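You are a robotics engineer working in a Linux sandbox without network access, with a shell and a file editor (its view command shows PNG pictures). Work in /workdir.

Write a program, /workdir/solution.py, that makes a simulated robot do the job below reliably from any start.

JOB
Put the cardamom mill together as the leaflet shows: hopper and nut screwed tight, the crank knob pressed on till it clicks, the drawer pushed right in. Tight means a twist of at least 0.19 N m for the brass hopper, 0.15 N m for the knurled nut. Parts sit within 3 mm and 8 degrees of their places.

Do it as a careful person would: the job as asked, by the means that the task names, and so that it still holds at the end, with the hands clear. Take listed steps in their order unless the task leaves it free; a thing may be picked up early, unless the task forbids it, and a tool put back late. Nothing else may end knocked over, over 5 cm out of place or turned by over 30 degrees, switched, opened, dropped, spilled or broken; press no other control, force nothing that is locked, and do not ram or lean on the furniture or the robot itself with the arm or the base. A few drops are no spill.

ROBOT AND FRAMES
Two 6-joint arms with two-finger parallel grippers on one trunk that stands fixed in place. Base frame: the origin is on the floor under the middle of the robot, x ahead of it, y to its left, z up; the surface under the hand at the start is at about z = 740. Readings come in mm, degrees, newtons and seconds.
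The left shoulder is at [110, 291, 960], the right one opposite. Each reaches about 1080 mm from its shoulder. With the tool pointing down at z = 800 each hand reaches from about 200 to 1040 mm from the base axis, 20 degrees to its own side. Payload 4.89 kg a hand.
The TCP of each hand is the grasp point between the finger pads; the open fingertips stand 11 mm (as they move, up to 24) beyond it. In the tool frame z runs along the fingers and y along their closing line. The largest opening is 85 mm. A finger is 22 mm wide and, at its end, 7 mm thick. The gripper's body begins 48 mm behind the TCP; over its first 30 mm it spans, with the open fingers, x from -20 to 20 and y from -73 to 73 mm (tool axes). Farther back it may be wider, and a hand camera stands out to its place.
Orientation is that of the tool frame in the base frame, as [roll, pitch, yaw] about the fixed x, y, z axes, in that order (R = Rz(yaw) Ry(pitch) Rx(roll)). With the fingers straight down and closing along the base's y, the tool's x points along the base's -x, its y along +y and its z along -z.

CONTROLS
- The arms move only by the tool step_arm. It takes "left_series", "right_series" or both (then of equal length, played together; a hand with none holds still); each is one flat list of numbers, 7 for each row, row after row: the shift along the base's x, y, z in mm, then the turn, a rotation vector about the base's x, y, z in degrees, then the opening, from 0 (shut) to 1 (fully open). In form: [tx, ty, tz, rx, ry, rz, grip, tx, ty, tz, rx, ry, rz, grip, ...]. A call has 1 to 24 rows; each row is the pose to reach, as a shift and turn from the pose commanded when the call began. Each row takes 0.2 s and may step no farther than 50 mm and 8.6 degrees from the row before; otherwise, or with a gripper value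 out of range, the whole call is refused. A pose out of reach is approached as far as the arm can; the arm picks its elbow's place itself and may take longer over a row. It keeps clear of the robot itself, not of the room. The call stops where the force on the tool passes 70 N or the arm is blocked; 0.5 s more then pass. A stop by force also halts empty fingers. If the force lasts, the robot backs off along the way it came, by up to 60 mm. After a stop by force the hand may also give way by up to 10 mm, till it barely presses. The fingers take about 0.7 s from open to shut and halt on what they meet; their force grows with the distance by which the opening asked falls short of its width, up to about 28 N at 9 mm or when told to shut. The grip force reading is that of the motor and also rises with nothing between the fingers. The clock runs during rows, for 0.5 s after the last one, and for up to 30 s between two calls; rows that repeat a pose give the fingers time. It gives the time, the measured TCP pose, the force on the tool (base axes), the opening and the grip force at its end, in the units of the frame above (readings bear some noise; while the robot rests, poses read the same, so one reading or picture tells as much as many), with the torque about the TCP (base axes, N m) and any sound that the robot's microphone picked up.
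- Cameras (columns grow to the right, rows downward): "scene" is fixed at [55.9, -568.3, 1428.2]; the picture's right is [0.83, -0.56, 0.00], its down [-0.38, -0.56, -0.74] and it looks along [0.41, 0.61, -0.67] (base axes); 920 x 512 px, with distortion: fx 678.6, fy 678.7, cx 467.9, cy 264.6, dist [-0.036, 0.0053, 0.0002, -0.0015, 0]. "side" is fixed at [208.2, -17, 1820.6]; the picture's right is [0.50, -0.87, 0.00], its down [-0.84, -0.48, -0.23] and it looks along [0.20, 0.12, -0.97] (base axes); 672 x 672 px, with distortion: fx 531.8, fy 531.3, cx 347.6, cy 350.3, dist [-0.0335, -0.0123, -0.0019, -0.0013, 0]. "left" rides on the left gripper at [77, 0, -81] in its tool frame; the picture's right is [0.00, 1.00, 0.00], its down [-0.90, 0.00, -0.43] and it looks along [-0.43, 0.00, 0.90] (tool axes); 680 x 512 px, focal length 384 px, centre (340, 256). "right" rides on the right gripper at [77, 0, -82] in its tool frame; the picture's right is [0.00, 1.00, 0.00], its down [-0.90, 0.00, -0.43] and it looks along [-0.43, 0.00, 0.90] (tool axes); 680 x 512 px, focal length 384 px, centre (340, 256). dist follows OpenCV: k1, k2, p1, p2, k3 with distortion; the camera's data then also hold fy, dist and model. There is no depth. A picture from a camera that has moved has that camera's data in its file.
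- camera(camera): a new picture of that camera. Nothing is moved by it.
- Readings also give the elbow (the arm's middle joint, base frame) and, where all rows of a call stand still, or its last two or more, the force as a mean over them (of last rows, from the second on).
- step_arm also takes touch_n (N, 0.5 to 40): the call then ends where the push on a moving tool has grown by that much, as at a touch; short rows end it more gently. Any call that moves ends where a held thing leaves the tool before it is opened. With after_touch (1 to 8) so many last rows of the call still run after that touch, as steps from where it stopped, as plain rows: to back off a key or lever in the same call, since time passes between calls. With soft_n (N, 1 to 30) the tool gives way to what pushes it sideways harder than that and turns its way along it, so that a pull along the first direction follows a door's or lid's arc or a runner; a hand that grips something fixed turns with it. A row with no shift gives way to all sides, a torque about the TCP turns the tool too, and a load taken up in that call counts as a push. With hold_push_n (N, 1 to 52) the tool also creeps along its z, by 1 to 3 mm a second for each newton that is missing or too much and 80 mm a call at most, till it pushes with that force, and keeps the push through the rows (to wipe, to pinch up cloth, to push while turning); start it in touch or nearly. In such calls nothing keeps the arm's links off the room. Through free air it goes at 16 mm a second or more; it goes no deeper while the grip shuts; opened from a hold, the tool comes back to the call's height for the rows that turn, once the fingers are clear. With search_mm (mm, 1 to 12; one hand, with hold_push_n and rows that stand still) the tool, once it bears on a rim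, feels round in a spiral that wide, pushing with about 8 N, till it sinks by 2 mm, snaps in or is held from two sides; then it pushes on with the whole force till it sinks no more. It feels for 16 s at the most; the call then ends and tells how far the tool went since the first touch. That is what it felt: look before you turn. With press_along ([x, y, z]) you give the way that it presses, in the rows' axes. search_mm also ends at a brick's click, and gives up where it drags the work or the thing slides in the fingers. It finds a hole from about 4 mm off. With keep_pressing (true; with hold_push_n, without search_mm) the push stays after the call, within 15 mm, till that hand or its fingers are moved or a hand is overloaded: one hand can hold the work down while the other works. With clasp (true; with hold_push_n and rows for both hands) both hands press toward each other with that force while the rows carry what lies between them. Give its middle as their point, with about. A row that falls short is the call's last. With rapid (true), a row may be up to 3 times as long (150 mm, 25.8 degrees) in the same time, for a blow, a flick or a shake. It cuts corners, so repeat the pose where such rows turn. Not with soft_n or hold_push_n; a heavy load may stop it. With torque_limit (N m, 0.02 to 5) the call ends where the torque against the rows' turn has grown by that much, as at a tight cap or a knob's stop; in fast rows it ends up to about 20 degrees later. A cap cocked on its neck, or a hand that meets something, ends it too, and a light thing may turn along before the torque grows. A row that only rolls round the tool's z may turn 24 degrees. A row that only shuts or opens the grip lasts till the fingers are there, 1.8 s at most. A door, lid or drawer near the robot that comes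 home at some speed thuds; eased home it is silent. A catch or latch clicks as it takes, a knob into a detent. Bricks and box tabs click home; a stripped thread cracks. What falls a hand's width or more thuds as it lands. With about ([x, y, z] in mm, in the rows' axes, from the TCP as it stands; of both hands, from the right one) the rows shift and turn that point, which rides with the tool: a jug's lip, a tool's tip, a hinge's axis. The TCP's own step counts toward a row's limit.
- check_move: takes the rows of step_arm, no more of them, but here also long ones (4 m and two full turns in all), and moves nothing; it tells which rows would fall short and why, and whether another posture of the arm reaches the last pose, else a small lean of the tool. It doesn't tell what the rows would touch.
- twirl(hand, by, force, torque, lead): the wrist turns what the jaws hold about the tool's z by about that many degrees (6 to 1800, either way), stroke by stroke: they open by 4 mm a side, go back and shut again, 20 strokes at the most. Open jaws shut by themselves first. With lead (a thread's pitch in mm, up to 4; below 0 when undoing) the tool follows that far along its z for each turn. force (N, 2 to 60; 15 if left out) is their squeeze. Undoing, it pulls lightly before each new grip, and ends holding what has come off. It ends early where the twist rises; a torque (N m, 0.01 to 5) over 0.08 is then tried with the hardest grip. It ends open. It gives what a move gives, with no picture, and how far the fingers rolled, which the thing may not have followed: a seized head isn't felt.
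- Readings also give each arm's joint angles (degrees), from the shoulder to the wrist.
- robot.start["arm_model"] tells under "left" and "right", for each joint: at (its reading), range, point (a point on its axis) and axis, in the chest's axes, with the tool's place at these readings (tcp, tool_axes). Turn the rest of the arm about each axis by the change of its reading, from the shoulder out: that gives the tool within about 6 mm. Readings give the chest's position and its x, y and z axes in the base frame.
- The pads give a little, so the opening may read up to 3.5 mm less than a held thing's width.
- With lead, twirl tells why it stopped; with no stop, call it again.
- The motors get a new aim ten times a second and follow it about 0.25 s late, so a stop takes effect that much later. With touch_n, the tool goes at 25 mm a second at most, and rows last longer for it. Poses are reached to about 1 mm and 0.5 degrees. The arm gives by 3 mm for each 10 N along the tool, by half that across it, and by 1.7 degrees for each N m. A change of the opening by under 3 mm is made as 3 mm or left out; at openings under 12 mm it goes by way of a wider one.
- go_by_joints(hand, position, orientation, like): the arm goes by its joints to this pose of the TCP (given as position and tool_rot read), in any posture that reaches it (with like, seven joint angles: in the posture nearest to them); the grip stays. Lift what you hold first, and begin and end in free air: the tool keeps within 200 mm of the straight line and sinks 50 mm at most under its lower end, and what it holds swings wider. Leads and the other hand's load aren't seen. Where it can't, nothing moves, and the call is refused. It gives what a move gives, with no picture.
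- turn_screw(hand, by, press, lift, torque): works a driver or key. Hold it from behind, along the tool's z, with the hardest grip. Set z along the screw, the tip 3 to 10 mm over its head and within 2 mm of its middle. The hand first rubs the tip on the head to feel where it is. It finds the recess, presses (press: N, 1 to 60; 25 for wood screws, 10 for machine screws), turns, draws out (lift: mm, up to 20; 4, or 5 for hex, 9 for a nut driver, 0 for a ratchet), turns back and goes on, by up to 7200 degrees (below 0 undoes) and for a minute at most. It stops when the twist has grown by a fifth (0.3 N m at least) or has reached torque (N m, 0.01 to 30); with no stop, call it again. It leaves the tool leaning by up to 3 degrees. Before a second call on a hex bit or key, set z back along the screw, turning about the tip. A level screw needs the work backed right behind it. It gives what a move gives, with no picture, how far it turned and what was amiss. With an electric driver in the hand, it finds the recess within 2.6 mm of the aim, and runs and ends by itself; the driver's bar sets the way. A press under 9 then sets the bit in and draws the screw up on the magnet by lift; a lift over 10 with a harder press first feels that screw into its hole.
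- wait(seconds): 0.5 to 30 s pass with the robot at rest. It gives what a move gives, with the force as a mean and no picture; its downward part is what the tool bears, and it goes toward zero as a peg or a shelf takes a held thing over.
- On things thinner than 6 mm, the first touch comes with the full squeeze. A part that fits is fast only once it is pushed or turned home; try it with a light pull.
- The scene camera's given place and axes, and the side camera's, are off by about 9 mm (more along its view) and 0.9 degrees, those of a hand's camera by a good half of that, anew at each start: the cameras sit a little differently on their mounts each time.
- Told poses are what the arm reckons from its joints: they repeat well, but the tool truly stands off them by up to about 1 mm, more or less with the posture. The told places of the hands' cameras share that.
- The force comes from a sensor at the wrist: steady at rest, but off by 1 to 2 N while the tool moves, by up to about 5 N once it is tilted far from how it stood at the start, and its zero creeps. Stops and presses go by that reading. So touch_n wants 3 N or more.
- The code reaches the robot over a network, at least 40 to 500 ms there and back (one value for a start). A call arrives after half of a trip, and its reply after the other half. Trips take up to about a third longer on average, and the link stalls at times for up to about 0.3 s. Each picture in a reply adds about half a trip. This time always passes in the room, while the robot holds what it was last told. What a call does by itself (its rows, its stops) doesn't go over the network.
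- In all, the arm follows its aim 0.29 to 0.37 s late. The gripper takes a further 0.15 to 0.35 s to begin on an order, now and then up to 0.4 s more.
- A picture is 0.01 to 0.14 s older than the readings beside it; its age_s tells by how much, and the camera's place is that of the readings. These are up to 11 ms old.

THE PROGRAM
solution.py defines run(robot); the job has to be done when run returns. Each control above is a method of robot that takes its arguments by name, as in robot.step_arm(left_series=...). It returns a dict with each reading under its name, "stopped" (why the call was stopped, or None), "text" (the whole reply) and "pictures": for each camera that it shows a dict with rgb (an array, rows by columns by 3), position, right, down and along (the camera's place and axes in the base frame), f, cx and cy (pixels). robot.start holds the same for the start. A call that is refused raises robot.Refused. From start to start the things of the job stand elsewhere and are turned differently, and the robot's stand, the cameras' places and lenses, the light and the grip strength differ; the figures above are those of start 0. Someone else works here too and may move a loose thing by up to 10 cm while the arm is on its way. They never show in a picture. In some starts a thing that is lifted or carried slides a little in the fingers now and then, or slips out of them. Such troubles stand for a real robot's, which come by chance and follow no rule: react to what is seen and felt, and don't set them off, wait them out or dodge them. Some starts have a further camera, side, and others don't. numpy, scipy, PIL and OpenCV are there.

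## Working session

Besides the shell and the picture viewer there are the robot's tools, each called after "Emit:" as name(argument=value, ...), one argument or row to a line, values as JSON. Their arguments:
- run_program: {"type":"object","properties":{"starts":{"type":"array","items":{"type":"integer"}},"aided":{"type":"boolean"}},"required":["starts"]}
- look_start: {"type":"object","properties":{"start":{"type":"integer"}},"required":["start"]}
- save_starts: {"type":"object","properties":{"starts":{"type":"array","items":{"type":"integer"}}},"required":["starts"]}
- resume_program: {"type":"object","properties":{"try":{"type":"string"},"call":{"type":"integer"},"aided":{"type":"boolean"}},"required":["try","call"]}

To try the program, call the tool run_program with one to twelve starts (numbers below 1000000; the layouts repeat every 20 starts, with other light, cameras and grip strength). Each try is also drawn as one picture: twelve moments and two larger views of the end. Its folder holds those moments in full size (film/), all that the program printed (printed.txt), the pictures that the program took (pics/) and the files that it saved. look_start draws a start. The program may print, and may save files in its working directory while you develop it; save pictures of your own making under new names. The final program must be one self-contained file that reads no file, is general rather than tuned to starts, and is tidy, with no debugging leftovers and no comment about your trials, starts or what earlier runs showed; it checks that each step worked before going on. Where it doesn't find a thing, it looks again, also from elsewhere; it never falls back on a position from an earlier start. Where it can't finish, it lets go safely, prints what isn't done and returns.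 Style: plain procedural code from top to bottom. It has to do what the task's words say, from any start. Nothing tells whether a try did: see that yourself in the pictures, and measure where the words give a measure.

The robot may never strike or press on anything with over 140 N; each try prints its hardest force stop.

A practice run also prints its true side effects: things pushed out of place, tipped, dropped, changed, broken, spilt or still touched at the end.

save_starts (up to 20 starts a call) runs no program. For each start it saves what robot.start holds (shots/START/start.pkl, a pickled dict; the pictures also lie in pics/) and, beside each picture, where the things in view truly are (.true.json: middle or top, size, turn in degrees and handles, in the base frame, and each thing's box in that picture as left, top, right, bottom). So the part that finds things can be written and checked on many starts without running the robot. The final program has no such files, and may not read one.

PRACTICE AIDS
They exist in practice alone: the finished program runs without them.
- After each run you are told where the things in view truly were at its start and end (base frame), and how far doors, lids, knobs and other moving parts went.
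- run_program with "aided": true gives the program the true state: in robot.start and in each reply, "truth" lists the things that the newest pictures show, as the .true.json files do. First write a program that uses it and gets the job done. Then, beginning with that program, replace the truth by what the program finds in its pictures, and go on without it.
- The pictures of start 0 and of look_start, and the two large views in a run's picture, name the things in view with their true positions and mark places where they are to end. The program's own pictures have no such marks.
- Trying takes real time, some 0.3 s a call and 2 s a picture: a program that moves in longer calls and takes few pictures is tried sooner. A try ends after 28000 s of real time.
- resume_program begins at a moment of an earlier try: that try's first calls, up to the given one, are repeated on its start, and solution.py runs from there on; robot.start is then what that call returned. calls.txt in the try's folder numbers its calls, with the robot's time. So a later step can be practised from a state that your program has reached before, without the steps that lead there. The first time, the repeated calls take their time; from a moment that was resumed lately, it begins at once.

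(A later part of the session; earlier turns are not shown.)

```bash
cd /workdir && cat src/g_find*
```

```text
# ---------------------------------------------------------------- finding things

TABLE = 740.0
CELL = 2.0
CORNER, SIZE = np.array([100.0, -750.0]), (750, 500)
FURNITURE = ("draining board", "bamboo board", "cabinet")
ROUND = ("cone burr", "ring burr", "hopper", "bearing ring", "lid", "washer", "nut", "knob")
ALIKE_OVER = ("bamboo board", "ring burr", "lid", "washer")
SPIN = {"shaft": 180, "cone burr": 60, "ring burr": 180, "bearing ring": 180}
# For each thing: its colour (see colour), and the angles about its y at which it can come to rest.
LOOKS = {
    "draining board": ((0.17, -0.28, 0.15), [0]),
    "bamboo board": ((0.16, -0.27, 0.06), [0]),
    "cabinet": ((0.35, -0.19, -0.54), [0]),
    "drawer": ((0.29, -0.35, -0.60), [0, 11, -11, 180]),
    "hopper": ((0.35, -1.05, -0.66), [0, 11, 21, 90, 180]),
    "bearing ring": ((0.00, 0.06, -0.80), [0, 11, 21, 164, 180]),
    "lid": ((0.22, -0.27, -0.09), [0, 11, 21]),
    "ring burr": ((0.03, 0.01, 0.00), [0, 11, 21, 90]),
    "crank": ((0.87, 0.02, -0.78), [0, 10, -10, 170]),
    "knob": ((0.42, -0.29, -0.64), [0, 20, 68, 83, 100, 114, 180]),
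    "nut": ((0.25, -0.99, -0.21), [0, 24, 90, 180]),
    "cone burr": ((0.04, -0.05, -0.85), [0, 26, 99, 180]),
    "washer": ((0.00, 0.06, 0.26), [0, 24]),
    "shaft": ((0.08, -0.08, -0.25), [90]),
}
# The turns about its x and y in which a thing may also lie after a fall.
TUMBLED = {"shaft": [(0, 0), (0, 81), (0, 86), (0, 94), (0, 99)], "crank": [(90, 0), (-90, 0), (0, 180)],
           "drawer": [(0, 90), (0, -90), (-90, 0), (8, 0), (-8, 0)]}
# What tells a thing's front from its back, and the ways in which the rest of it looks the same.
MARKS = {
    "cabinet": (shape([], 2, [[(-25, 45, 12), (25, 45, 12)], *([(x, -45, 14), (x, -45, 46)] for x in (-29, 29)),
                              *([(x, -43, 12), (x, -25, 12)] for x in (-29, 29))]), [np.eye(4), turn(Z, 180)]),
    "drawer": (shape(SHAPES["drawer"]["solids"][2:], 1.2),
               [np.eye(4), turn(Z, 180), shift(0, 0, 35) @ turn(X, 180), shift(0, 0, 35) @ turn(Y, 180)]),
}
SOCKET = shift(-42.5, 110, 10)


def cells(points):
    """Column and row of the points in a map of the table."""
    return np.clip(np.round((points[..., :2] - CORNER) / CELL), 0, np.array(SIZE[::-1]) - 1).astype(np.int32)


def all_but(*names):
    return {name: pose for name, pose in places.items() if name not in names}


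def height_map(things):
    heights = np.full(SIZE, TABLE, np.float32)
    hulls = [apply(pose, hull) for name, pose in things.items() for hull in SHAPES[name]["hulls"]]
    for hull in sorted(hulls, key=lambda hull: hull[:, 2].max()):
        cv2.fillConvexPoly(heights, cv2.convexHull(cells(hull)), float(hull[:, 2].max()))
    return heights


def above(heights, points):
    """How far the points lie above the map."""
    index = cells(points)
    return points[..., 2] - heights[index[..., 1], index[..., 0]]


def edge_field(view, level):
    """The view's edges on a map at this level, as vectors at twice their angle, and how well each cell is seen."""
    eye, fine = view["camera"][:3, 3], (SIZE[1] * 2, SIZE[0] * 2)
    lens = np.array([[view["f"], 0, view["centre"][0]], [0, view["f"], view["centre"][1]], [0, 0, 1]])
    warp = lens @ view["camera"][:3, :3].T @ np.c_[X * CELL / 2, Y * CELL / 2, [*CORNER, level] - eye]
    tensor = np.zeros((*SIZE, 3), np.float32)
    for channel in cv2.split(view["image"]):
        flat = np.sqrt(cv2.warpPerspective(channel, warp, fine, flags=cv2.INTER_LINEAR | cv2.WARP_INVERSE_MAP) + 6)
        gx, gy = cv2.Sobel(flat, -1, 1, 0, scale=1 / 8), cv2.Sobel(flat, -1, 0, 1, scale=1 / 8)
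        for k, (a, b) in enumerate(((gx, gx), (gx, gy), (gy, gy))):
            tensor[..., k] += cv2.GaussianBlur(a * b, (0, 0), 0.9)[::2, ::2]
    xx, xy, yy = cv2.split(tensor)
    seen = cv2.erode(view["open"], np.ones((9, 9)), borderValue=0)
    seen = cv2.warpPerspective(seen, warp * [2, 2, 1], SIZE[::-1], flags=cv2.INTER_NEAREST | cv2.WARP_INVERSE_MAP)
    ys, xs = np.ogrid[:SIZE[0], :SIZE[1]]
    away = np.hypot(CORNER[0] + CELL * xs - eye[0], CORNER[1] + CELL * ys - eye[1]) / (eye[2] - level)
    seen = seen * np.clip(1.2 - away, 0, 0.6).astype(np.float32) * 1000
    return np.dstack([(xx - yy) / (xx + yy + 0.04) * seen, 2 * xy / (xx + yy + 0.04) * seen, seen]).astype(np.int16)


def edge_layers(views, before):
    """A function that gives, for a height, how clearly all views show an edge of each of 4 directions at each cell.
    An edge at right angles to one of these counts below 0. It can leave out the edges that were there before."""
    level, angles = TABLE + 25, np.arange(4) * np.pi / 4
    now, then = ([(view["camera"][:3, 3], edge_field(view, level)) for view in group] for group in (views, before))

    def merged(fields, height):
        total = 0
        for eye, field in fields:
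            scale = (eye[2] - height) / (eye[2] - level)
            warp = np.c_[np.eye(2) * scale, (eye[:2] - CORNER) / CELL * (1 - scale)]
            total = total + cv2.warpAffine(field, warp, SIZE[::-1])
        x, y, seen = cv2.split(total.astype(np.float32))
        edges = (x * float(np.cos(a)) + y * float(np.sin(a)) for a in angles)
        return np.array([(100 * edge / (seen + 300)).astype(np.int8) for edge in edges])

    @functools.lru_cache(32)
    def layer(height, only_new):
        edges = merged(now, height)
        return edges - np.clip(merged(then, height), np.minimum(edges, 0), np.maximum(edges, 0)) if only_new else edges
    return layer


def laid(name, R):
    """The pose of a thing that is turned so, with its middle over the origin and its lowest point at height 0."""
    pose = frame(R=R) @ frame(-SHAPES[name]["middle"])
    return shift(0, 0, -apply(pose, SHAPES[name]["corners"])[:, 2].min()) @ pose


def candidates(name, rest, layer, feet, count):
    """The poses at which the edges of a thing, resting so and seen from above, match best."""
    model, R = SHAPES[name], rot([*rest, 0])
    base = laid(name, R)
    points, tangents = outline_points(model, apply(inv(base), Z * 5000))
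    points, tangents = apply(base, points), tangents @ R.T
    top = ~hidden(model, base, points, Z * 5000) & (abs(tangents[:, 2]) < 0.8)
    chosen = np.random.default_rng(0).permutation(np.flatnonzero(top))[:70]
    points, normals = points[chosen], np.arctan2(tangents[chosen, 1], tangents[chosen, 0]) + np.pi / 2
    swept = min(model["reach"], 100) * (norm(R[:2, 2]) if name in (*ROUND, "shaft") else 1)
    rim = int(norm(points[:, :2]).max() / CELL) + 1 if name not in FURNITURE else 90
    rows, columns = SIZE[0] - 2 * rim, SIZE[1] - 2 * rim
    best, which, poses = np.full((rows, columns), -9999, np.int16), np.zeros((rows, columns), np.int16), []
    for foot, yaw in itertools.product(feet, np.linspace(0, 360, int(swept * 1.7) + 1, endpoint=False)):
        offsets = np.round(points @ rot(Z * yaw)[:2].T / CELL).astype(int) + rim
        directions = np.round((normals + np.radians(yaw)) * 8 / np.pi).astype(int) % 8
        total = np.zeros((rows, columns), np.int16)
        for (i, j), direction, height in zip(offsets, directions, np.round((points[:, 2] + foot) / 3) * 3):
            count_in = np.add if direction < 4 else np.subtract
            count_in(total, layer(height)[direction % 4][j:j + rows, i:i + columns], out=total)
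        which[total > best] = len(poses)
        np.maximum(best, total, out=best)
        poses.append(shift(0, 0, foot) @ turn(Z, yaw) @ base)
    found = []
    for _ in range(count):
        j, i = np.unravel_index(best.argmax(), best.shape)
        found.append(shift(*(CORNER + CELL * np.array([i + rim, j + rim]))) @ poses[which[j, i]])
        best[max(0, j - 4):j + 5, max(0, i - 4):i + 5] = -9999
    return found


def seeing(views, pose, model, most=6):
    """The views that show the thing best."""
    points = apply(pose, model["inside"][:20])
    worth = [in_sight(view, points).mean() / norm(view["camera"][:3, 3] - points[0]) for view in views]
    return [views[k] for k in np.argsort(worth)[::-1][:most] if worth[k] > 0]


def colour(name, pose, views):
    """The thing's redness, blueness and brightness, as logarithms of its ratio to the table's grey."""
    points, shades = apply(pose, SHAPES[name]["inside"]), []
    for view in views:
        shown = points[in_sight(view, points)]
        if len(shown) > 20:
            pixels = np.maximum(sample(view["image"], project(view, shown)[None])[0], 0)
            r, g, b = np.log((pixels + 4) / (view["grey"] + 4)).T
            shades.append(np.median([r - g, b - g, g], axis=1))
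    return np.median(shades, axis=0) if shades else np.full(3, 9.0)


def unlikeness(name, pose, views):
    return norm((colour(name, pose, views) - LOOKS[name][0]) / [0.12, 0.2, 0.35])


def neighbours(name, pose):
    """The other things, held ones too, that are near enough to hide some of this one."""
    things = {**places, **{part: tool(hand) @ held for hand, (part, held) in state["held"].items()}}
    if name == "cabinet":
        things.update({part: pose @ at for part, at in mounted.items()})
    return [(SHAPES[other], at) for other, at in things.items()
            if other not in (name, "leaflet", *FURNITURE[:2]) and norm((at - pose)[:2, 3]) < 100]


def scan(name, poses, views, **options):
    """Tries many poses briefly, then fits the likeliest ones well."""
    tries = [fit(SHAPES[name], pose, views[:3], spreads=(2.5, 1.5, 1), **options) for pose in poses]
    tries.sort(key=lambda result: -result[1])
    return best_fit(SHAPES[name], [pose for pose, _ in tries[:3]], views, spreads=(2, 1.5, 1, 1, 0.8, 0.8), **options)


def fit_turns(name, pose, views, **options):
    """Fits a thing at all the turns at which it looks much the same, end for end too. In doubt it is upright."""
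    model, heights, results = SHAPES[name], height_map(all_but(name)), []
    marks, flips = MARKS.get(name, (None, [np.eye(4), frame(model["middle"]) @ turn(X, 180) @ frame(-model["middle"])]))
    for flip in flips[:1] if name in ALIKE_OVER else flips:
        at, score = scan(name, [pose @ flip @ turn(Z, angle) for angle in range(0, SPIN.get(name, 1), 12)], views, **options)
        marked = fit(marks, at, views, (0.4, 0.4, 0.4, 0.1, 0.1, 0.1), (1, 0.8), [(model, at)])[1] if marks else 0
        gap = np.clip(abs(above(heights, apply(at, model["corners"])).min()), 2, 6)
        results.append((score + marked - 0.04 * (tilt(at) > 135) - 0.015 * gap * (name in ROUND), at, score))
    log('flips', name, np.array([r[0] for r in results]))  # DEV
    return max(results, key=lambda result: result[0])[1:]


def search(name, views, layer, feet):
    """Looks for the thing all over the table; gives its pose, or None. One that has gone from its first place may lie
    any way up, and in two surveys out of three it is looked for only among what the first views didn't show."""
    model, heights, (first_views, first_places) = SHAPES[name], height_map(all_but(name)), state["first"]
    slack = (5, 5, 1, 0.1, 0.1, 5) if name in FURNITURE else (4, 4, 3, 10, 10, 10)
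    only_new = name in first_places and state["surveys"] % 3 != 1

    def background(pose):
        if not only_new or norm((first_places[name] - pose)[:3, 3]) < 25:
            return 0.18
        return max(0.18, fit(model, pose, seeing(first_views, pose, model), (1, 1, 1, 1, 1, 1), (1, 0.8))[1])

    rests, count, poses, found = [(0, angle) for angle in LOOKS[name][1]], 6, [], []
    if name in first_places:
        rests, count, poses = rests + TUMBLED.get(name, []), 24 if name == "shaft" else 10, [first_places[name]]
    if name == "shaft" and "draining board" in places:
        poses += [places["draining board"] @ SOCKET @ turn(axis, angle) for axis in (X, Y) for angle in (-3, 0, 3)]
    for rest in rests:
        poses += candidates(name, rest, functools.partial(layer, only_new=only_new), feet, count)
    for pose in poses:
        near = seeing(views, pose, model)
        unlike = unlikeness(name, pose, near)
        if unlike < 3.5 and np.mean(above(heights, apply(pose, model["inside"])) > -2) > 0.6:
            pose, score = fit(model, pose, near, slack)
            edges = np.mean([len(visible_edges(model, pose, view)[0]) for view in near]) / len(model["corners"])
            afloat = max(0, above(heights, apply(pose, model["corners"])).min() - 4)
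            found.append(((score - background(pose)) * edges ** 0.35 * np.exp(-(unlike / 4) ** 2 - afloat / 10), pose))
    if not found:
        return None
    pose = max(found, key=lambda entry: entry[0])[1]
    near = seeing(views, pose, model, 12 if name in MARKS else 6)
    options = dict(slack=slack, others=neighbours(name, pose))
    pose, score = fit_turns(name, pose, near, **options)
    if score < 0.45 and name not in FURNITURE:
        # It may well be there, but lie in another way.
        spot = frame(apply(pose, model["middle"]))
        poses = [spot @ laid(name, rot(Z * yaw) @ rot([*rest, 0])) for rest in rests for yaw in range(0, 360, 20)]
        poses = [shift(0, 0, -above(heights, apply(at, model["corners"])).min()) @ at for at in poses]
        other, better = fit_turns(name, scan(name, poses, near, **options)[0], near, **options)
        log('other way', name, '%.2f %.2f' % (score, better), ps(other))  # DEV
        pose, score = (other, better) if better > score + 0.05 else (pose, score)
    log('search', name, ps(pose), '%.2f' % score, 'before %.2f' % background(pose), np.sort([f[0] for f in found])[::-1][:5], colour(name, pose, seeing(views, pose, model)))  # DEV
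    if name in FURNITURE:
        pose = frame([*pose[:2, 3], TABLE], rot(Z * heading(pose[:3, 0])))
    return pose if score > background(pose) + 0.2 else None


def find_leaflet(points):
    """Takes the sloping plane that holds most of the high points for the leaflet, and notes the room it may fill."""
    points = points[above(height_map(places), points) > 25]
    if len(points) < 10:
        return
    a, b, c = points[np.random.default_rng(0).integers(len(points), size=(3, 2000))]
    normals = unit(np.cross(b - a, c - a))
    on = (abs(normals @ points.T - (normals * a).sum(1)[:, None]) < 4) & (abs(abs(normals[:, 2:]) - 0.45) < 0.15)
    points = points[on[on.sum(1).argmax()]]
    if len(points) < 10:
        return
    middle = points.mean(0)
    normal = np.linalg.svd(points - middle, full_matrices=False)[2][2]
    back = -unit(normal * [1, 1, 0]) * np.sign(normal[2])
    slope, along = abs(normal[2]) / norm(normal[:2]), np.cross(back, Z)
    left, right = np.sort((points - middle) @ along)[[1, -2]]
    places["leaflet"] = frame(middle - (back * slope + Z) * (middle[2] - TABLE), np.c_[along, back, Z])
    ends = min(left, right - 425), max(right, left + 425)
    steps = [np.array([(x, y, z + 10) for x in ends for y in (z * slope - 3, 200)]) for z in range(0, 270, 10)]
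    SHAPES["leaflet"] = dict(hulls=steps)
    log('leaflet', len(points), ps(places["leaflet"]), slope, ends)  # DEV
```

```bash
cd /workdir && cat src/h_plan*
```

```text
# ---------------------------------------------------------------- keeping clear and choosing grips

ANY = range(0, 360, 15)
# The ways to hold each part, the best first: its width, the place (x, y), the fingertips' heights and the hand's turns.
HOLDS = {
    "shaft": [(10, (0, 0), heights, range(30, 390, 60)) for heights in ((74, 79), (66,), (50, 35, 20))],
    "cone burr": [(19.7, (0, 0), (15.5, 18), ANY)],
    "ring burr": [(38.8, (0, 0), (12, 15), (0, 180, 20, 200, 160, 340)), (47.6, (0, 0), (12, 15), (90, 270))],
    "hopper": [(56.8, (0, 0), (46, 49), ANY)],
    "bearing ring": [(57, (0, 0), (8, 10), ANY)],
    "lid": [(56.8, (0, 0), (2, 4, 6), ANY)],
    "crank": [(19.8, (0, 0), (2, 4, 7), (0, 180)), (19.8, (0, 0), (7,), (90, 270)), (13.4, (30, 0), (1.5,), (0, 180)),
              (7, (70, 0), (11, 14), ANY)],
    "washer": [(21.8, (0, 0), (-1, 1), ANY)],
    "nut": [(25.6, (0, 0), (4, 7), ANY)],
    "knob": [(28, (0, 0), (18, 21), ANY)],
    "drawer": [(56, (0, -26), (12, 18), (90, 270)), (56, (0, 10), (12, 18), (90, 270))],
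}
# The hand's greatest lean at the mill; how far a part may slide home by itself; its tilt when it lies on its side.
MOST_LEAN = {"shaft": 80, "cone burr": 30, "ring burr": 40, "hopper": 0, "nut": 0, "washer": 10, "knob": 60, "drawer": 40}
MOST_FALL = {"cone burr": 80, "ring burr": 32, "lid": 10, "washer": 6}
LYING = {"cone burr": 99, "knob": 83, "ring burr": 90, "hopper": 90, "bearing ring": 90, "nut": 90, "crank": 90,
         "shaft": 90, "drawer": 90}
# How much wider than a part the fingers open, and from how far back they come to it.
SPARE = 16
BACK = shift(0, 0, -45)


def block(xs, ys, zs, gap):
    """Points all over the faces of a box."""
    points = np.stack(np.meshgrid(*(np.linspace(a, b, int((b - a) / gap) + 2) for a, b in (xs, ys, zs))), -1)
    outer = np.ones(points.shape[:3], bool)
    outer[1:-1, 1:-1, 1:-1] = False
    return points[outer]


@functools.cache
def hand_points(width):
    """Points on the fingers, and on the rest of the hand with its camera."""
    tip, gap = finger_reach(width), width / 2
    finger = np.vstack([block((-11, 11), (gap, gap + 7), (tip - 38, tip), 5),
                        block((-8, 8), (gap + 7, gap + 14), (tip - 39, tip - 7), 7),
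                        block((-15, 15), (gap + 2, gap + 34), (tip - 62, tip - 34), 7)])
    body = [block((-20, 20), (-73, 73), (-78, -48), 11), block((-38, 38), (-45, 45), (-142, -78), 11),
            block((61, 93), (-16, 16), (-97, -65), 11), block((38, 85), (-16, 16), (-110, -95), 11)]
    return np.vstack([finger, finger * [1, -1, 1]]), np.vstack(body)


def room(things):
    """Height maps of the things, each grown by so many mm."""
    heights = height_map(things)
    forms = {2: cv2.MORPH_ELLIPSE, 8: cv2.MORPH_ELLIPSE, 16: cv2.MORPH_ELLIPSE, 50: cv2.MORPH_RECT}
    return {margin: cv2.dilate(heights, cv2.getStructuringElement(form, (margin + 1,) * 2))
            for margin, form in forms.items()}


def clearance(pose, width, maps, margins=(2, 8)):
    fingers, body = hand_points(width)
    return min(above(maps[margins[0]], apply(pose, fingers)).min(), above(maps[margins[1]], apply(pose, body)).min() - 3)


def arm_points(hand, pose):
    """Points under the wrist's joints and the forearm, and the first wrist joint's place ahead of and above the shoulder."""
    middle, ahead, across = wrist(hand, pose[:3, 3], pose[:3, 2])
    first = middle - 100 * across
    end = first + SIDE[hand] * 127 * np.cross(Z, ahead)
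    points = np.array([middle, first, (first + end) / 2, end, end - 80 * ahead, end - 160 * ahead])
    points[:, 2] -= 60, 65, 80, 100, 55, 10
    return points, (first - [60, 420 * SIDE[hand], 0]) @ ahead, first[2] - 960, ahead


def barred(hand, pose):
    """Whether the hand has already been unable to get to a pose like this one."""
    return any(other == hand and norm((failed - pose)[:3, 3]) < 50 and abs(failed - pose)[:3, :3].max() < 0.3
               for other, failed in state["barred"])


def strain(hand, poses, widths, maps):
    """How awkward the hardest of these poses is for the hand; infinite if it can't take one of them."""
    worst = 0.0
    for pose in poses:
        free = min(clearance(pose, width, maps) for width in widths)
        if free < 0 or barred(hand, pose):
            return np.inf
        points, out, up, ahead = arm_points(hand, pose)
        # The shares used of the arm's fold, its reach, the last joint's roll and the wrist's sideways bend.
        used = np.array([150 / max(out, 1), np.hypot(out, up) / 800, to_numbers(hand, pose)[5] / 165,
                         pose[:3, 2] @ np.cross(Z, ahead) / 0.92])
        if abs(used).max() > 1 or above(maps[50], points).min() < 0 or abs(points[:, 1]).max() > state["breadth"]:
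            return np.inf
        tight = 0.8 * (clearance(pose, widths[-1], maps, (8, 16)) < 0) + max(0, 2 - free) / 4
        across = max(0, -SIDE[hand] * pose[1, 3]) / 220 + (320 / norm(points[0, :2] - [60, -420 * SIDE[hand]])) ** 8
        worst = max(worst, 7 * (1 + pose[2, 2]) + (used ** 8).sum() + tight + across)
    return worst + 0.3 * (hand != state["hand"])


def easiest(options, widths, things, hands=HANDS):
    """Of the options, each a list of poses, the hand and the one that suit best; earlier ones are preferred."""
    maps = room(things)
    ways = [(strain(hand, poses, widths, maps) + k / len(options), hand, poses)
            for k, poses in enumerate(options) for hand in hands]
    cost, hand, poses = min(ways, key=lambda way: way[0], default=(np.inf, None, None))
    return (hand, poses) if cost < np.inf else (None, None)


def grips(name, pose, most_lean, holds=None):
    """The ways to take the part, each with its cost, width, turn, lean and the tool's pose in the part's frame."""
    up, top = pose[2, :3], SHAPES[name]["hulls"][0][:, 2].max()
    for i, (width, (x, y), heights, turns) in enumerate(HOLDS[name][:holds]):
        if 45 < tilt(pose) < 135 and name in (*ROUND, "shaft"):
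            turns = heading(up), heading(up) + 180
        elif turns is ANY:
            turns = np.add(ANY, heading(up))
        for angle, lean in itertools.product(turns, range(-170, 190, 10)):
            plumb = np.degrees(np.arctan2(up @ rot(Z * angle)[:, 0], up[2]))
            if abs(lean) > most_lean or abs(wrap(lean - plumb)) > 60:
                continue
            sine, cosine = abs(np.sin(np.radians(lean))), abs(np.cos(np.radians(lean)))
            # How far the fingertips go past the part's axis; at least their corners have to get there.
            depths = [depth for depth in (5, 2, 0, -2)[:1 if sine < 0.6 else 4 if name == "shaft" else 3]
                      if depth * sine ** 2 + 11 * cosine > 1.8]
            for (j, height), (k, beyond) in itertools.product(enumerate(heights), enumerate(depths)):
                height = height + 11 * sine ** 2
                height = top - height if abs(lean) > 90 and name != "shaft" else height
                place = pointing([x, y, height], angle, lean) @ shift(0, 0, beyond * sine - finger_reach(width))
                yield dict(cost=i + 0.25 * j + 0.6 * k, width=width, angle=angle, lean=lean, pose=place)


def routes(name, pose, ways, goals, hands=HANDS):
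    """How to bring the part to a goal in one of these grips, the easiest first, as (cost, hand, grip, goal).
    goals(hand, grip, maps) gives the goals with their costs."""
    maps, picks, found = room(all_but(name)), [], []
    for grip, hand in itertools.product(ways, hands):
        at, width = pose @ grip["pose"], grip["width"]
        for wide, more in ((width + SPARE, 0), (width + SPARE / 2, 2)):
            cost = grip["cost"] + more + strain(hand, [at, at @ BACK], (width, wide), maps)
            if cost < np.inf:
                picks.append((cost, hand, dict(grip, wide=wide)))
                break
    for cost, hand, grip in sorted(picks, key=lambda pick: pick[0]):
        if (found and cost > found[0][0]) or len(found) > 600:
            break
        found += [(cost + more, hand, grip, goal) for more, goal in goals(hand, grip, maps) if more < np.inf]
        found.sort(key=lambda route: route[0])
    return found


def free_spots(name, near):
    """Flat, free places among the furniture, the nearest first."""
    heights, area = height_map(all_but(name)), np.zeros(SIZE, np.uint8)
    around = np.ones((int(min(SHAPES[name]["reach"], 40)) // 2 * 2 + 13,) * 2)
    corners = np.vstack([apply(places[thing], SHAPES[thing]["corners"]) for thing in FURNITURE if thing in places])
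    cv2.fillConvexPoly(area, cv2.convexHull(cells(np.vstack([corners + 70 * Y, corners - 70 * Y]))), 1)
    flat = cv2.dilate(heights, around) == cv2.erode(heights, around)
    rows, columns = np.nonzero(flat & (heights < TABLE + 11) & (cv2.erode(area, around) > 0))
    points, spots = np.c_[CORNER + CELL * np.c_[columns, rows], heights[rows, columns]], []
    while len(points) and len(spots) < 8:
        spots.append(points[norm(points - near).argmin()])
        points = points[norm(points - spots[-1]) > 70]
    return spots


def resting(name, rest, near):
    """Goals (see routes) at which the part comes to rest at this tilt, out of the way."""
    spots = free_spots(name, near)
    if name == "shaft" and rest == 0:
        spots = [(places["draining board"] @ SOCKET)[:3, 3]] if "draining board" in places else []

    def goals(hand, grip, maps):
        lying = laid(name, rot(Y * -rest * np.sign(grip["lean"])) @ rot(Z * -grip["angle"]))
        if name == "drawer" and lying[2, 1] > 0.5:  # it can't stand on its knob
            return
        for spot, yaw in itertools.product(spots, range(0, 360, 30)):
            goal, width = frame(spot, rot(Z * yaw)) @ lying, grip["width"]
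            if above(maps[16], apply(goal, SHAPES[name]["corners"])).min() > -1:
                cost = strain(hand, [shift(0, 0, 2) @ goal @ grip["pose"]], (width, width + SPARE), maps)
                yield cost + norm(spot - near) / 200, goal
    return goals


def travel(hand, goal):
    """Rises straight up, passes over all that is in the way, and comes straight down to the goal."""
    start, maps, points = state["aim"][hand], room(places), np.vstack(hand_points(round(opening(hand))))
    if hand in state["held"]:
        name, held = state["held"][hand]
        points = np.vstack([points, apply(held, SHAPES[name]["corners"])])
    gap = 30 if hand in state["held"] else 10  # what is held may slide down in the fingers
    far = hand not in state["held"] and norm((goal - start)[:2, 3]) > 150
    heights = np.maximum(maps[16], TABLE + (215 if state["doubt"] else 150 if far else 65))
    poses, levels = [start.copy(), *path(hand, start, [goal], 15, 2.5)], []
    for pose in poses:
        arm, out, _, ahead = arm_points(hand, pose)
        if pose is not poses[0] and pose is not poses[-1]:
            pose[:3, 3] += ahead * max(0, 150 - out)
        levels.append(pose[2, 3] + max(0, gap - above(heights, apply(pose, points)).min(), -above(maps[50], arm).min()))
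    for k, pose in enumerate(poses):
        pose[2, 3] = max(levels[max(0, k - 4):k + 5])
    check = [*poses[::len(poses) // 20 + 1], poses[-1], goal]
    verdict = state["robot"].check_move(**series(hand, check))["text"]
    if "fall short" in verdict:
        log('check', verdict)  # DEV
        state["barred"].append((hand, goal))
        raise Trouble(f"the {hand} arm can't get there")
    rise, sink = ([pose] * (2 if pose[2, 3] > end[2, 3] + 5 else 0) for pose, end in ((poses[0], start), (poses[-1], goal)))
    move(hand, *rise, *poses[3:-1:3], *sink, goal, step=30 if hand in state["held"] and len(poses) < 4 else 48)


def park(hand):
    rest = pointing([470, 480 * SIDE[hand], 1200])
    if norm((state["aim"][hand] - rest)[:3, 3]) > 10:
        travel(hand, rest)


def use(hand):
    """Gets the other hand out of this one's way."""
    if hand is None:
        raise Trouble("neither hand has room")
    state["hand"] = hand
    park(HANDS[1 - HANDS.index(hand)])
```

```bash
cd /workdir && sed -n 1,400p src/i_job*
```

```text
# ---------------------------------------------------------------- looking round

SURVEY = ((450, 240, 0, 25), (680, 240, 0, 25), (750, 130, 0, 0), (500, 40, -20, 0), (520, 140, 90, 0), (560, 380, -90, 0))


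def note(name, pose):
    """Notes a thing's pose. What is mounted goes with the cabinet."""
    places[name] = pose
    if name in mounted:
        mounted[name] = inv(places["cabinet"]) @ pose
    if name == "cabinet":
        places.update({part: pose @ at for part, at in mounted.items()})


def survey():
    """Looks over the whole table, from a little elsewhere each time, and finds what is not where it was."""
    stage('survey')  # DEV
    views, aside = [], np.sin(2.4 * state["surveys"])
    state["surveys"] += 1
    for hand in HANDS:
        use(hand)
        park(hand)
        set_grip(hand, 85)
        for x, y, yaw, lean in SURVEY:
            move(hand, pointing([x, (y + 30 * aside) * SIDE[hand], 1045], (yaw + 12 * aside) * SIDE[hand], lean))
            views.append(look(hand))
        if hand not in state["grey"]:
            calibrate(hand, views[-len(SURVEY):])
    for name in [name for name in places if name in LOOKS and name not in mounted]:
        near = seeing(views, places[name], SHAPES[name])
        pose, score = fit(SHAPES[name], places[name], near, (1, 1, 1, 2, 2, 2), others=neighbours(name, places[name]))
        log('still', name, '%.2f' % score, '%.1f' % unlikeness(name, pose, near))  # DEV
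        if score < 0.38 or norm((pose - places[name])[:2, 3]) > 3 or name in HOLDS and unlikeness(name, pose, near) > 3.5:
            for gone in [name, *mounted] if name == "cabinet" else [name]:
                del places[gone]
    layer = edge_layers(views, state["first"][0])
    for name in LOOKS:
        if name in HOLDS and "leaflet" not in places:
            find_leaflet(room_points(views))
        if name not in places and name not in mounted:
            feet = [0] if name in FURNITURE else [0, 10, 18] + [76, 152] * (state["surveys"] > 2)
            pose = search(name, views, layer, np.add(feet, TABLE))
            if pose is not None:
                note(name, pose)
    breadth = max([600] + [abs(places[name][1, 3]) + 390 for name in FURNITURE if name in places])
    if state["surveys"] == 1:
        state["first"] = views, dict(places)
    state.update(views=views, doubt="cabinet" not in places, breadth=breadth)


def need(name):
    """Makes sure that it is known where the cabinet and this thing are."""
    if state["doubt"] or name not in places:
        survey()
    if state["doubt"] or name not in places:
        raise Trouble(f"the {'cabinet' if state['doubt'] else name} isn't found")


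def study(hand, anchor):
    """Two views, from left and right, of what the hand would hold at the anchor."""
    set_grip(hand, 85)
    views = []
    for side in (1, -1):
        options = [[shift(0, 0, up) @ anchor @ shift(x, side * y, -70)]
                   for up in (0, 40, 90) for y in (45, 20) for x in (-40, -10, 20)]
        _, poses = easiest(options, [85], places, [hand])
        if poses:
            travel(hand, poses[0])
            views.append(look(hand))
    if not views:
        state["barred"].append((hand, anchor))
        raise Trouble("there is no room to look from")
    return views


def refit_cabinet(views):
    """Follows the cabinet, which may have slid or turned a little, if the views show it."""
    pose = places["cabinet"]
    options = dict(slack=(1.5, 1.5, 0.15, 0.02, 0.02, 1), others=neighbours("cabinet", pose))
    if sum(len(visible_edges(SHAPES["cabinet"], pose, view, options["others"])[0]) for view in views) < 120:
        log('cabinet out of sight')  # DEV
        return
    best = fit(SHAPES["cabinet"], pose, views, **options)
    if best[1] < 0.55:
        poses = [pose @ shift(4 * x, 4 * y) @ turn(Z, angle) for angle in range(-28, 12, 4) for x, y, _ in SIDEWAYS[:5]]
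        best = max(best, scan("cabinet", poses, views, **options), key=lambda result: result[1])
    log('cabinet', ps(best[0]), '%.2f' % best[1], 'moved', (inv(pose) @ best[0])[:3, 3])  # DEV
    if best[1] < 0.38:
        state["doubt"] = True
        raise Trouble("the cabinet isn't where it was")
    note("cabinet", best[0])


def refit_held(hand, view):
    """Finds how the part lies in the fingers, where it may have slid."""
    name, held = state["held"][hand]
    own, pads = [dict(view, camera=state["mount"][hand])], apply(inv(held), Z * 15)
    pose, score = fit(SHAPES[name], held, own, (1.5, 0.7, 0.4, 1, 2, 3), pivot=pads)
    drops, rolls = (range(0, 20, 4), (0, 30, -30)) if name == "shaft" else ((0, 4), (0,))
    slides = [shift(x, 0, z + 15) @ turn(Y, angle) @ shift(0, 0, -15) @ held @ turn(Z, roll)
              for x, z, angle, roll in itertools.product((-4, 0, 4), drops, (-12, -6, 0, 6, 12), rolls)]
    slid, better = scan(name, slides, own, slack=(2, 0.5, 2, 1, 5, 5), pivot=pads)
    log('held', name, *(f"| {(p - held)[:3, 3]} {rotvec(p[:3, :3] @ held[:3, :3].T)} {s:.2f}" for p, s in ((pose, score), (slid, better))))  # DEV
    if max(score, better) < 0.3:
        raise Trouble(f"the {name} lies amiss in the fingers")
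    state["held"][hand] = name, slid if better > score + 0.08 else pose


def find_shaft(views):
    """The shaft as it leans in its play. Its turn is noted."""
    upright = places["shaft"]
    options = dict(slack=(0.2, 0.2, 0.3, 2, 2, 3), pivot=Z * 10, others=neighbours("shaft", upright))
    leans = np.linspace(-1.6, 1.6, 5)
    poses = [upright @ frame(Z * 10, rot([a, b, 0])) @ shift(0, 0, -10) for a in leans for b in leans]
    pose, score = scan("shaft", poses, views, **options)
    if "crank" not in mounted:
        spun, better = scan("shaft", [pose @ turn(Z, angle) for angle in range(-90, 90, 10)], views, **options)
        log('spin', ps(pose), '%.2f' % score, ps(spun), '%.2f' % better)  # DEV
        pose, score = (spun, better) if better > score + 0.04 else (pose, score)
        note("shaft", frame(upright[:3, 3], rot(Z * heading(pose[:3, 0]))))
    log('shaft tip', apply(inv(places["cabinet"]) @ pose, Z * 129.5), '%.1f %.2f' % (heading(pose[:3, 0]), score))  # DEV
    return pose if score > 0.25 else upright


def find_crank(views, sweep=12):
    """Notes how the crank points: drooping on the shaft, or, once the nut is on, leaning with it."""
    level = frame(apply(places["cabinet"], Z * (SEATS["crank"] + 0.3)), rot(Z * heading(places["crank"][:3, 0])))
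    if "nut" in state["fast"]:
        droops, options = [np.eye(4), shift(2.5) @ turn(Y, 1.5)], dict(slack=(0.2, 0.2, 0.2, 0.5, 0.5, 4), pivot=Z * -94)
    else:
        droops = [np.eye(4), shift(2.5) @ turn(Y, 4), shift(2.5) @ turn(Y, 8), shift(0, 2.5), shift(0, -2.5)]
        options = dict(slack=(2, 2, 0.7, 2, 3, 4), pivot=Z * 6)
    poses = [level @ turn(Z, angle) @ droop for angle in range(-sweep, sweep + 1, 3) for droop in droops]
    others = neighbours("crank", level)
    kept = scan("crank", [places["crank"]], views, slack=(0.7, 0.7, 0.5, 0.4, 0.4, 1), others=others)
    swept = scan("crank", poses, views, others=others, **options)
    pose, score = swept if swept[1] > kept[1] + 0.04 else kept
    log('kept/swept', *(f"| {apply(inv(places['cabinet']) @ p, [70, 0, 23.5])} {s:.2f}" for p, s in (kept, swept)))  # DEV
    log('crank', ps(inv(places["cabinet"]) @ pose), 'heading %.1f %.2f' % (heading(pose[:3, 0]), score))  # DEV
    if score < 0.4 and sweep < 180:
        find_crank(views, 180)
    elif score > 0.3:
        note("crank", pose)
        if "knob" in mounted:
            note("knob", pose @ KNOB)


# ---------------------------------------------------------------- taking parts up and setting them down

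# Heights over the cabinet's foot: where each part's underside ends up, and where its key (hexagon or square) first meets.
SEATS = {"shaft": 56, "cone burr": 76, "ring burr": 76, "hopper": 76, "bearing ring": 127.8, "lid": 141.8,
         "crank": 159.6, "washer": 171.4, "nut": 175.5, "knob": 165.3, "drawer": 12}
KEYS = {"cone burr": 160, "crank": 171}
# How far above its seat a part stops until it is screwed or pressed home.
SHORT = {"hopper": 10, "nut": 6.3, "knob": 4}
# How much higher it may seem to stop and yet be past all that could catch it.
LEEWAY = {"shaft": 9, "lid": 8, "crank": 6, "washer": 7, "nut": 1.7, "knob": 7}
# While the nut is screwed on, the crank points to the left hand, which steadies it.
CRANK_HEADING = 90
KNOB = shift(70, 0, 5.7)
# The drawer in front of its opening, started in it, and right in.
LANE, SHUT = (shift(0, -94, 14), shift(0, -52, 14)), shift(0, -5.7, 12)


def seats(name):
    """The poses in which the part may go onto the mill."""
    cabinet = places["cabinet"]
    if name == "drawer":
        return [cabinet @ LANE[1]]
    point = (places["crank"] @ KNOB)[:3, 3] if name == "knob" else apply(cabinet, Z * SEATS[name])
    shaft = heading(places["shaft"][:3, 0]) if "shaft" in mounted else CRANK_HEADING
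    slots = heading(cabinet[:3, 0]) + np.array([0, 180])
    yaws = {"shaft": CRANK_HEADING + np.arange(0, 360, 90), "cone burr": shaft + np.arange(0, 360, 60),
            "ring burr": slots, "bearing ring": slots, "crank": [CRANK_HEADING + wrap(shaft - CRANK_HEADING, 90)]}
    return [frame(point, rot(Z * yaw)) for yaw in yaws.get(name, range(0, 360, 30))]


def entry(name, seat):
    """The height at which the part first meets the mill on its way down."""
    return seat[2, 3] + {"shaft": 20, "knob": 18}.get(name, 185.7 - SEATS[name])


def hover(name, seat, grip):
    """A tool pose short of the seat, from which the camera sees both the part and where it goes."""
    if name == "drawer":
        return seat @ inv(LANE[1]) @ LANE[0] @ shift(0, -4, 25) @ grip
    pose = shift(0, 0, entry(name, seat) + (32 if name == "shaft" else 14) - seat[2, 3]) @ seat @ grip
    aside = HOLDS[name][0][0] / 2 + 8 + 20 * norm(pose[:2, 2])
    return frame((16 * pose[:3, 1] - aside * unit(pose[:3, 0] * [1, 1, 0])) * [1, 1, 0]) @ pose


def fall(name, pose, width, maps):
    """How far above its seat the part has to be let go for the hand, which would end at this pose, to stay clear."""
    return max(0.0, 0.5 - clearance(shift(0, 0, SHORT.get(name, 0) / 2) @ pose, width, maps))


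def routes_to_mill(name, pose):
    options = seats(name)

    def goals(hand, grip, maps):
        for seat in options:
            drop = fall(name, seat @ grip["pose"], grip["width"], maps)
            if drop <= MOST_FALL.get(name, 0):
                poses = [shift(0, 0, drop + SHORT.get(name, 0) / 2) @ seat @ grip["pose"], hover(name, seat, grip["pose"])]
                roll = to_numbers(hand, poses[0])[5] if name in ("hopper", "nut") else 80
                cost = strain(hand, poses, [grip["width"]], maps)
                yield cost + 4 * drop / MOST_FALL.get(name, 1) + ((roll - 80) / 60) ** 2, seat
    return routes(name, pose, grips(name, pose, MOST_LEAN.get(name, 20), 2), goals, ["right"] if name == "nut" else HANDS)


def detours(name, pose, rest, most_lean, onward):
    """As a list of one, the easiest route that sets the part down at this tilt so that there is a route onward."""
    tried = []
    for route in routes(name, pose, grips(name, pose, most_lean), resting(name, rest, pose[:3, 3])):
        goal = route[3]
        mark = np.r_[goal[:3, 3] / 60, goal[:3, 2 if name in ROUND else 0] / 0.6]
        if len(tried) < 12 and all(norm(mark - other) > 1 for other in tried):
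            tried.append(mark)
            if onward(goal):
                return [route]
    return []


def choose_route(name):
    """Hand, grip and goal for the part, and whether that goal is on the mill or only a better place to take it from.
    None if there is no way."""
    def stand_up(pose):
        return detours(name, pose, 0, 70, lambda goal: routes_to_mill(name, goal))

    pose = places[name]
    direct = routes_to_mill(name, pose)
    found = direct or stand_up(pose)
    if not found and name in LYING and tilt(pose) > 45:
        found = detours(name, pose, LYING[name], 180, lambda goal: routes_to_mill(name, goal) or stand_up(goal))
    return (*found[0][1:], bool(direct)) if found else None


def confirm(name, views, first):
    """Refits a loose part to close views, or gives it up as not being there."""
    model, pose = SHAPES[name], places.pop(name)
    options = dict(slack=(4, 4, 3, 10, 10, 10), others=neighbours(name, pose))
    if first:
        starts = [pose]
        if tilt(pose) < 30:
            starts.append(frame(apply(pose, model["middle"]), rot(Z * heading(pose[:3, 0]))) @ frame(-model["middle"]))
        gap = above(height_map(places), apply(starts[-1], model["corners"])).min()
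        if 2 < abs(gap) < 9:
            starts.append(shift(0, 0, -gap) @ starts[-1])
        pose = scan(name, [shift(4 * x, 4 * y) @ start for start in starts for x, y, _ in SIDEWAYS], views, **options)[0]
        pose, score = fit_turns(name, pose, views, **options)
    else:
        pose = fit(model, pose, views, spreads=(1.5, 1, 0.8, 0.8), **options)[0]
        score = fit(model, pose, views[-1:], (0.5, 0.5, 0.5, 1, 1, 1), (1, 0.8), options["others"])[1]
    log('close', name, ps(pose), '%.2f' % score, 'unlike %.1f' % unlikeness(name, pose, views))  # DEV
    if score < 0.36:
        raise Trouble(f"the {name} isn't where it was")
    places[name] = pose


def take(hand, name, grip, views):
    width = grip["width"]
    set_grip(hand, grip["wide"])
    travel(hand, places[name] @ grip["pose"] @ BACK)
    confirm(name, views + [look(hand)], False)
    pose = places.pop(name)
    goal = pose @ grip["pose"]
    if feel(hand, goal, step=5, touch=6):
        log('touched', (inv(goal) @ tool(hand))[:3, 3])  # DEV
        move(hand, state["aim"][hand] @ shift(0, 0, -2))
    arrived = norm((tool(hand) - goal)[:3, 3]) < 4.5
    if arrived:
        set_grip(hand, 0)
    log('gripped', name, opening(hand), 'off', (inv(goal) @ tool(hand))[:3, 3], 'F', force(hand))  # DEV
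    if not arrived or abs(opening(hand) - width) > min(7.5, width / 2):
        set_grip(hand, max(grip["wide"], opening(hand) + SPARE / 2))
        move(hand, state["aim"][hand] @ BACK)
        raise Trouble(f"the grip on the {name} failed")
    state["held"][hand] = name, inv(tool(hand)) @ pose
    state["taken"] = grip, pose
    move(hand, shift(0, 0, 25) @ state["aim"][hand], step=10)


def release(hand):
    """Opens the fingers; gives the pose in which the part was let go."""
    name, held = state["held"].pop(hand)
    pose = tool(hand) @ held
    set_grip(hand, opening(hand) + SPARE)
    return pose


def set_down(hand, goal):
    name, held = state["held"][hand]
    travel(hand, shift(0, 0, 35) @ goal @ inv(held))
    feel(hand, shift(0, 0, -3) @ goal @ inv(held), touch=4)
    places[name] = release(hand)
    move(hand, state["aim"][hand] @ BACK)


def nudges(name):
    """Options (see easiest) for the shut fingertips to push a loose part a little way toward a free spot.
    A drawer that lies on its side they push over onto its bottom."""
    pose, heights = places[name], height_map(all_but(name))
    corners, middle = apply(pose, SHAPES[name]["corners"]), apply(pose, SHAPES[name]["middle"])
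    low, high = corners[:, 2].min(), corners[:, 2].max()
    tipping = name == "drawer" and abs(pose[2, 0]) > 0.7
    if tipping:
        yaws, levels = [heading(-pose[:3, 2])], [high - 8]
    else:
        yaws = [heading(spot - middle) + aside for aside in (0, 20, -20, 40, -40) for spot in free_spots(name, middle)]
        levels = [level for level in (low + 2.5, low + 12) if level < high - 1]
    for yaw, level, angle in itertools.product(yaws, levels, (0, 180, 90, 270)):
        way, (along, across, _) = rot(Z * yaw) @ X, ((corners - middle) @ rot(Z * yaw)).T
        touch = np.r_[middle[:2], level + finger_reach(0)] + way * along[abs(across) < 11].min(initial=0)
        if tipping or min(above(heights, corners + way * far).min() for far in (15, 30, 45)) > -3:
            yield [pointing(touch + way * far, yaw + angle) for far in (-19, 5, 30)]


def nudge(name):
    """Pushes a part that no hand can take, if there is room for that."""
    stage(name + ' nudge')  # DEV
    hand, poses = easiest(list(nudges(name)), [0], all_but(name))
    if hand:
        use(hand)
        set_grip(hand, 0)
        travel(hand, shift(0, 0, 40) @ poses[0])
        feel(hand, *poses, step=5, touch=6)
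        log('nudged', (tool(hand) - poses[-1])[:3, 3], force(hand))  # DEV
        move(hand, shift(0, 0, 40) @ state["aim"][hand])


def fetch(name):
    """Takes the part in a grip that suits the mill, setting it down another way first if need be. Gives hand and seat."""
    for _ in range(4):
        need(name)
        stage(name + ' pick')  # DEV
        route = choose_route(name)
        if route:
            use(route[0])
            views = study(route[0], places[name] @ route[1]["pose"])
            confirm(name, views, True)
            route = choose_route(name)
        if not route:
            # The first time it may only have been seen wrongly, so it is just looked for anew.
            if name in state["stuck"]:
                nudge(name)
            state["stuck"].add(name)
            del places[name]
            raise Trouble(f"there is no way to take the {name} as it lies")
        hand, grip, goal, direct = route
        log('route', name, hand, direct, 'pick', to_numbers(hand, places[name] @ grip['pose']), 'place', to_numbers(hand, goal @ grip['pose']), grip['cost'])  # DEV
        use(hand)
        take(hand, name, grip, views)
        if direct:
            return hand, goal
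        set_down(hand, goal)
    raise Trouble(f"the {name} won't lie so that it can be mounted")


def let_go():
    """Sets down what a hand holds, on a free spot or else where it came from, and takes the hands out of the way."""
    for hand in HANDS[::-1]:
        if hand in state["held"]:
            name, (grip, origin) = state["held"][hand][0], state["taken"]
            goals = [goal for rest in (0, LYING.get(name, 0))
                     for goal in resting(name, rest, origin[:3, 3])(hand, grip, room(places))]
            cost, goal = min(goals, key=lambda goal: goal[0], default=(np.inf, None))
            set_down(hand, goal if cost < np.inf else origin)
        elif opening(hand) > state["grip"][hand] + 3:
            set_grip(hand, opening(hand) + SPARE)
        park(hand)


# ---------------------------------------------------------------- putting parts on

SIDEWAYS = [(0, 0, 0), (1, 0, 0), (-1, 0, 0), (0, 1, 0), (0, -1, 0), (1, 1, 0), (-1, -1, 0), (1, -1, 0), (-1, 1, 0)]
TWISTS = [(0, 0, angle) for angle in (6, -6, 12, -12, 19, -19, 26)] + SIDEWAYS[1:5]


def lower(hand, name, seat, mouth, spread):
    """Lowers the held part from over the mouth to its seat, trying to the sides where it sticks.
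    Tells whether it got there."""
    grip, top = inv(state["held"][hand][1]), entry(name, seat)
    drop = min(fall(name, seat @ grip, state["taken"][0]["width"], room(places)), MOST_FALL.get(name, 0))
    goal = seat[2, 3] + SHORT.get(name, 0) + drop
    floor, enough = goal if drop else goal - 4, goal + LEEWAY.get(name, 3)

    def at(height, offset):
        way = np.clip((top - 6 - height) / 15, 0, 1)
        return frame([*(mouth + way * (seat[:2, 3] - mouth) + offset[:2]), height], rot(Z * offset[2]) @ seat[:3, :3]) @ grip

    def sink(height, offset):
        """Goes down to a touch, and on from there for as long as the part gives way."""
        for touch in (3, 6, 6, 6):
            feel(hand, *(at(z, offset) for z in np.arange(height - 1, floor, -2.4)), at(floor, offset), touch=touch)
            before, height = height, (tool(hand) @ inv(grip))[2, 3]
            log('peck', name, offset, touch, 'z %.1f' % (height - places["cabinet"][2, 3]), 'goal %.1f' % (goal - places["cabinet"][2, 3]), 'F', force(hand), 'lat', (tool(hand) - at(height, offset))[:2, 3])  # DEV
            if height < min(enough, goal + 3) or touch > 3 and height > before - 0.8:
                break
            offset = offset + (tool(hand) - at(height, offset))[:3, 3] * [1, 1, 0]
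        return height
```

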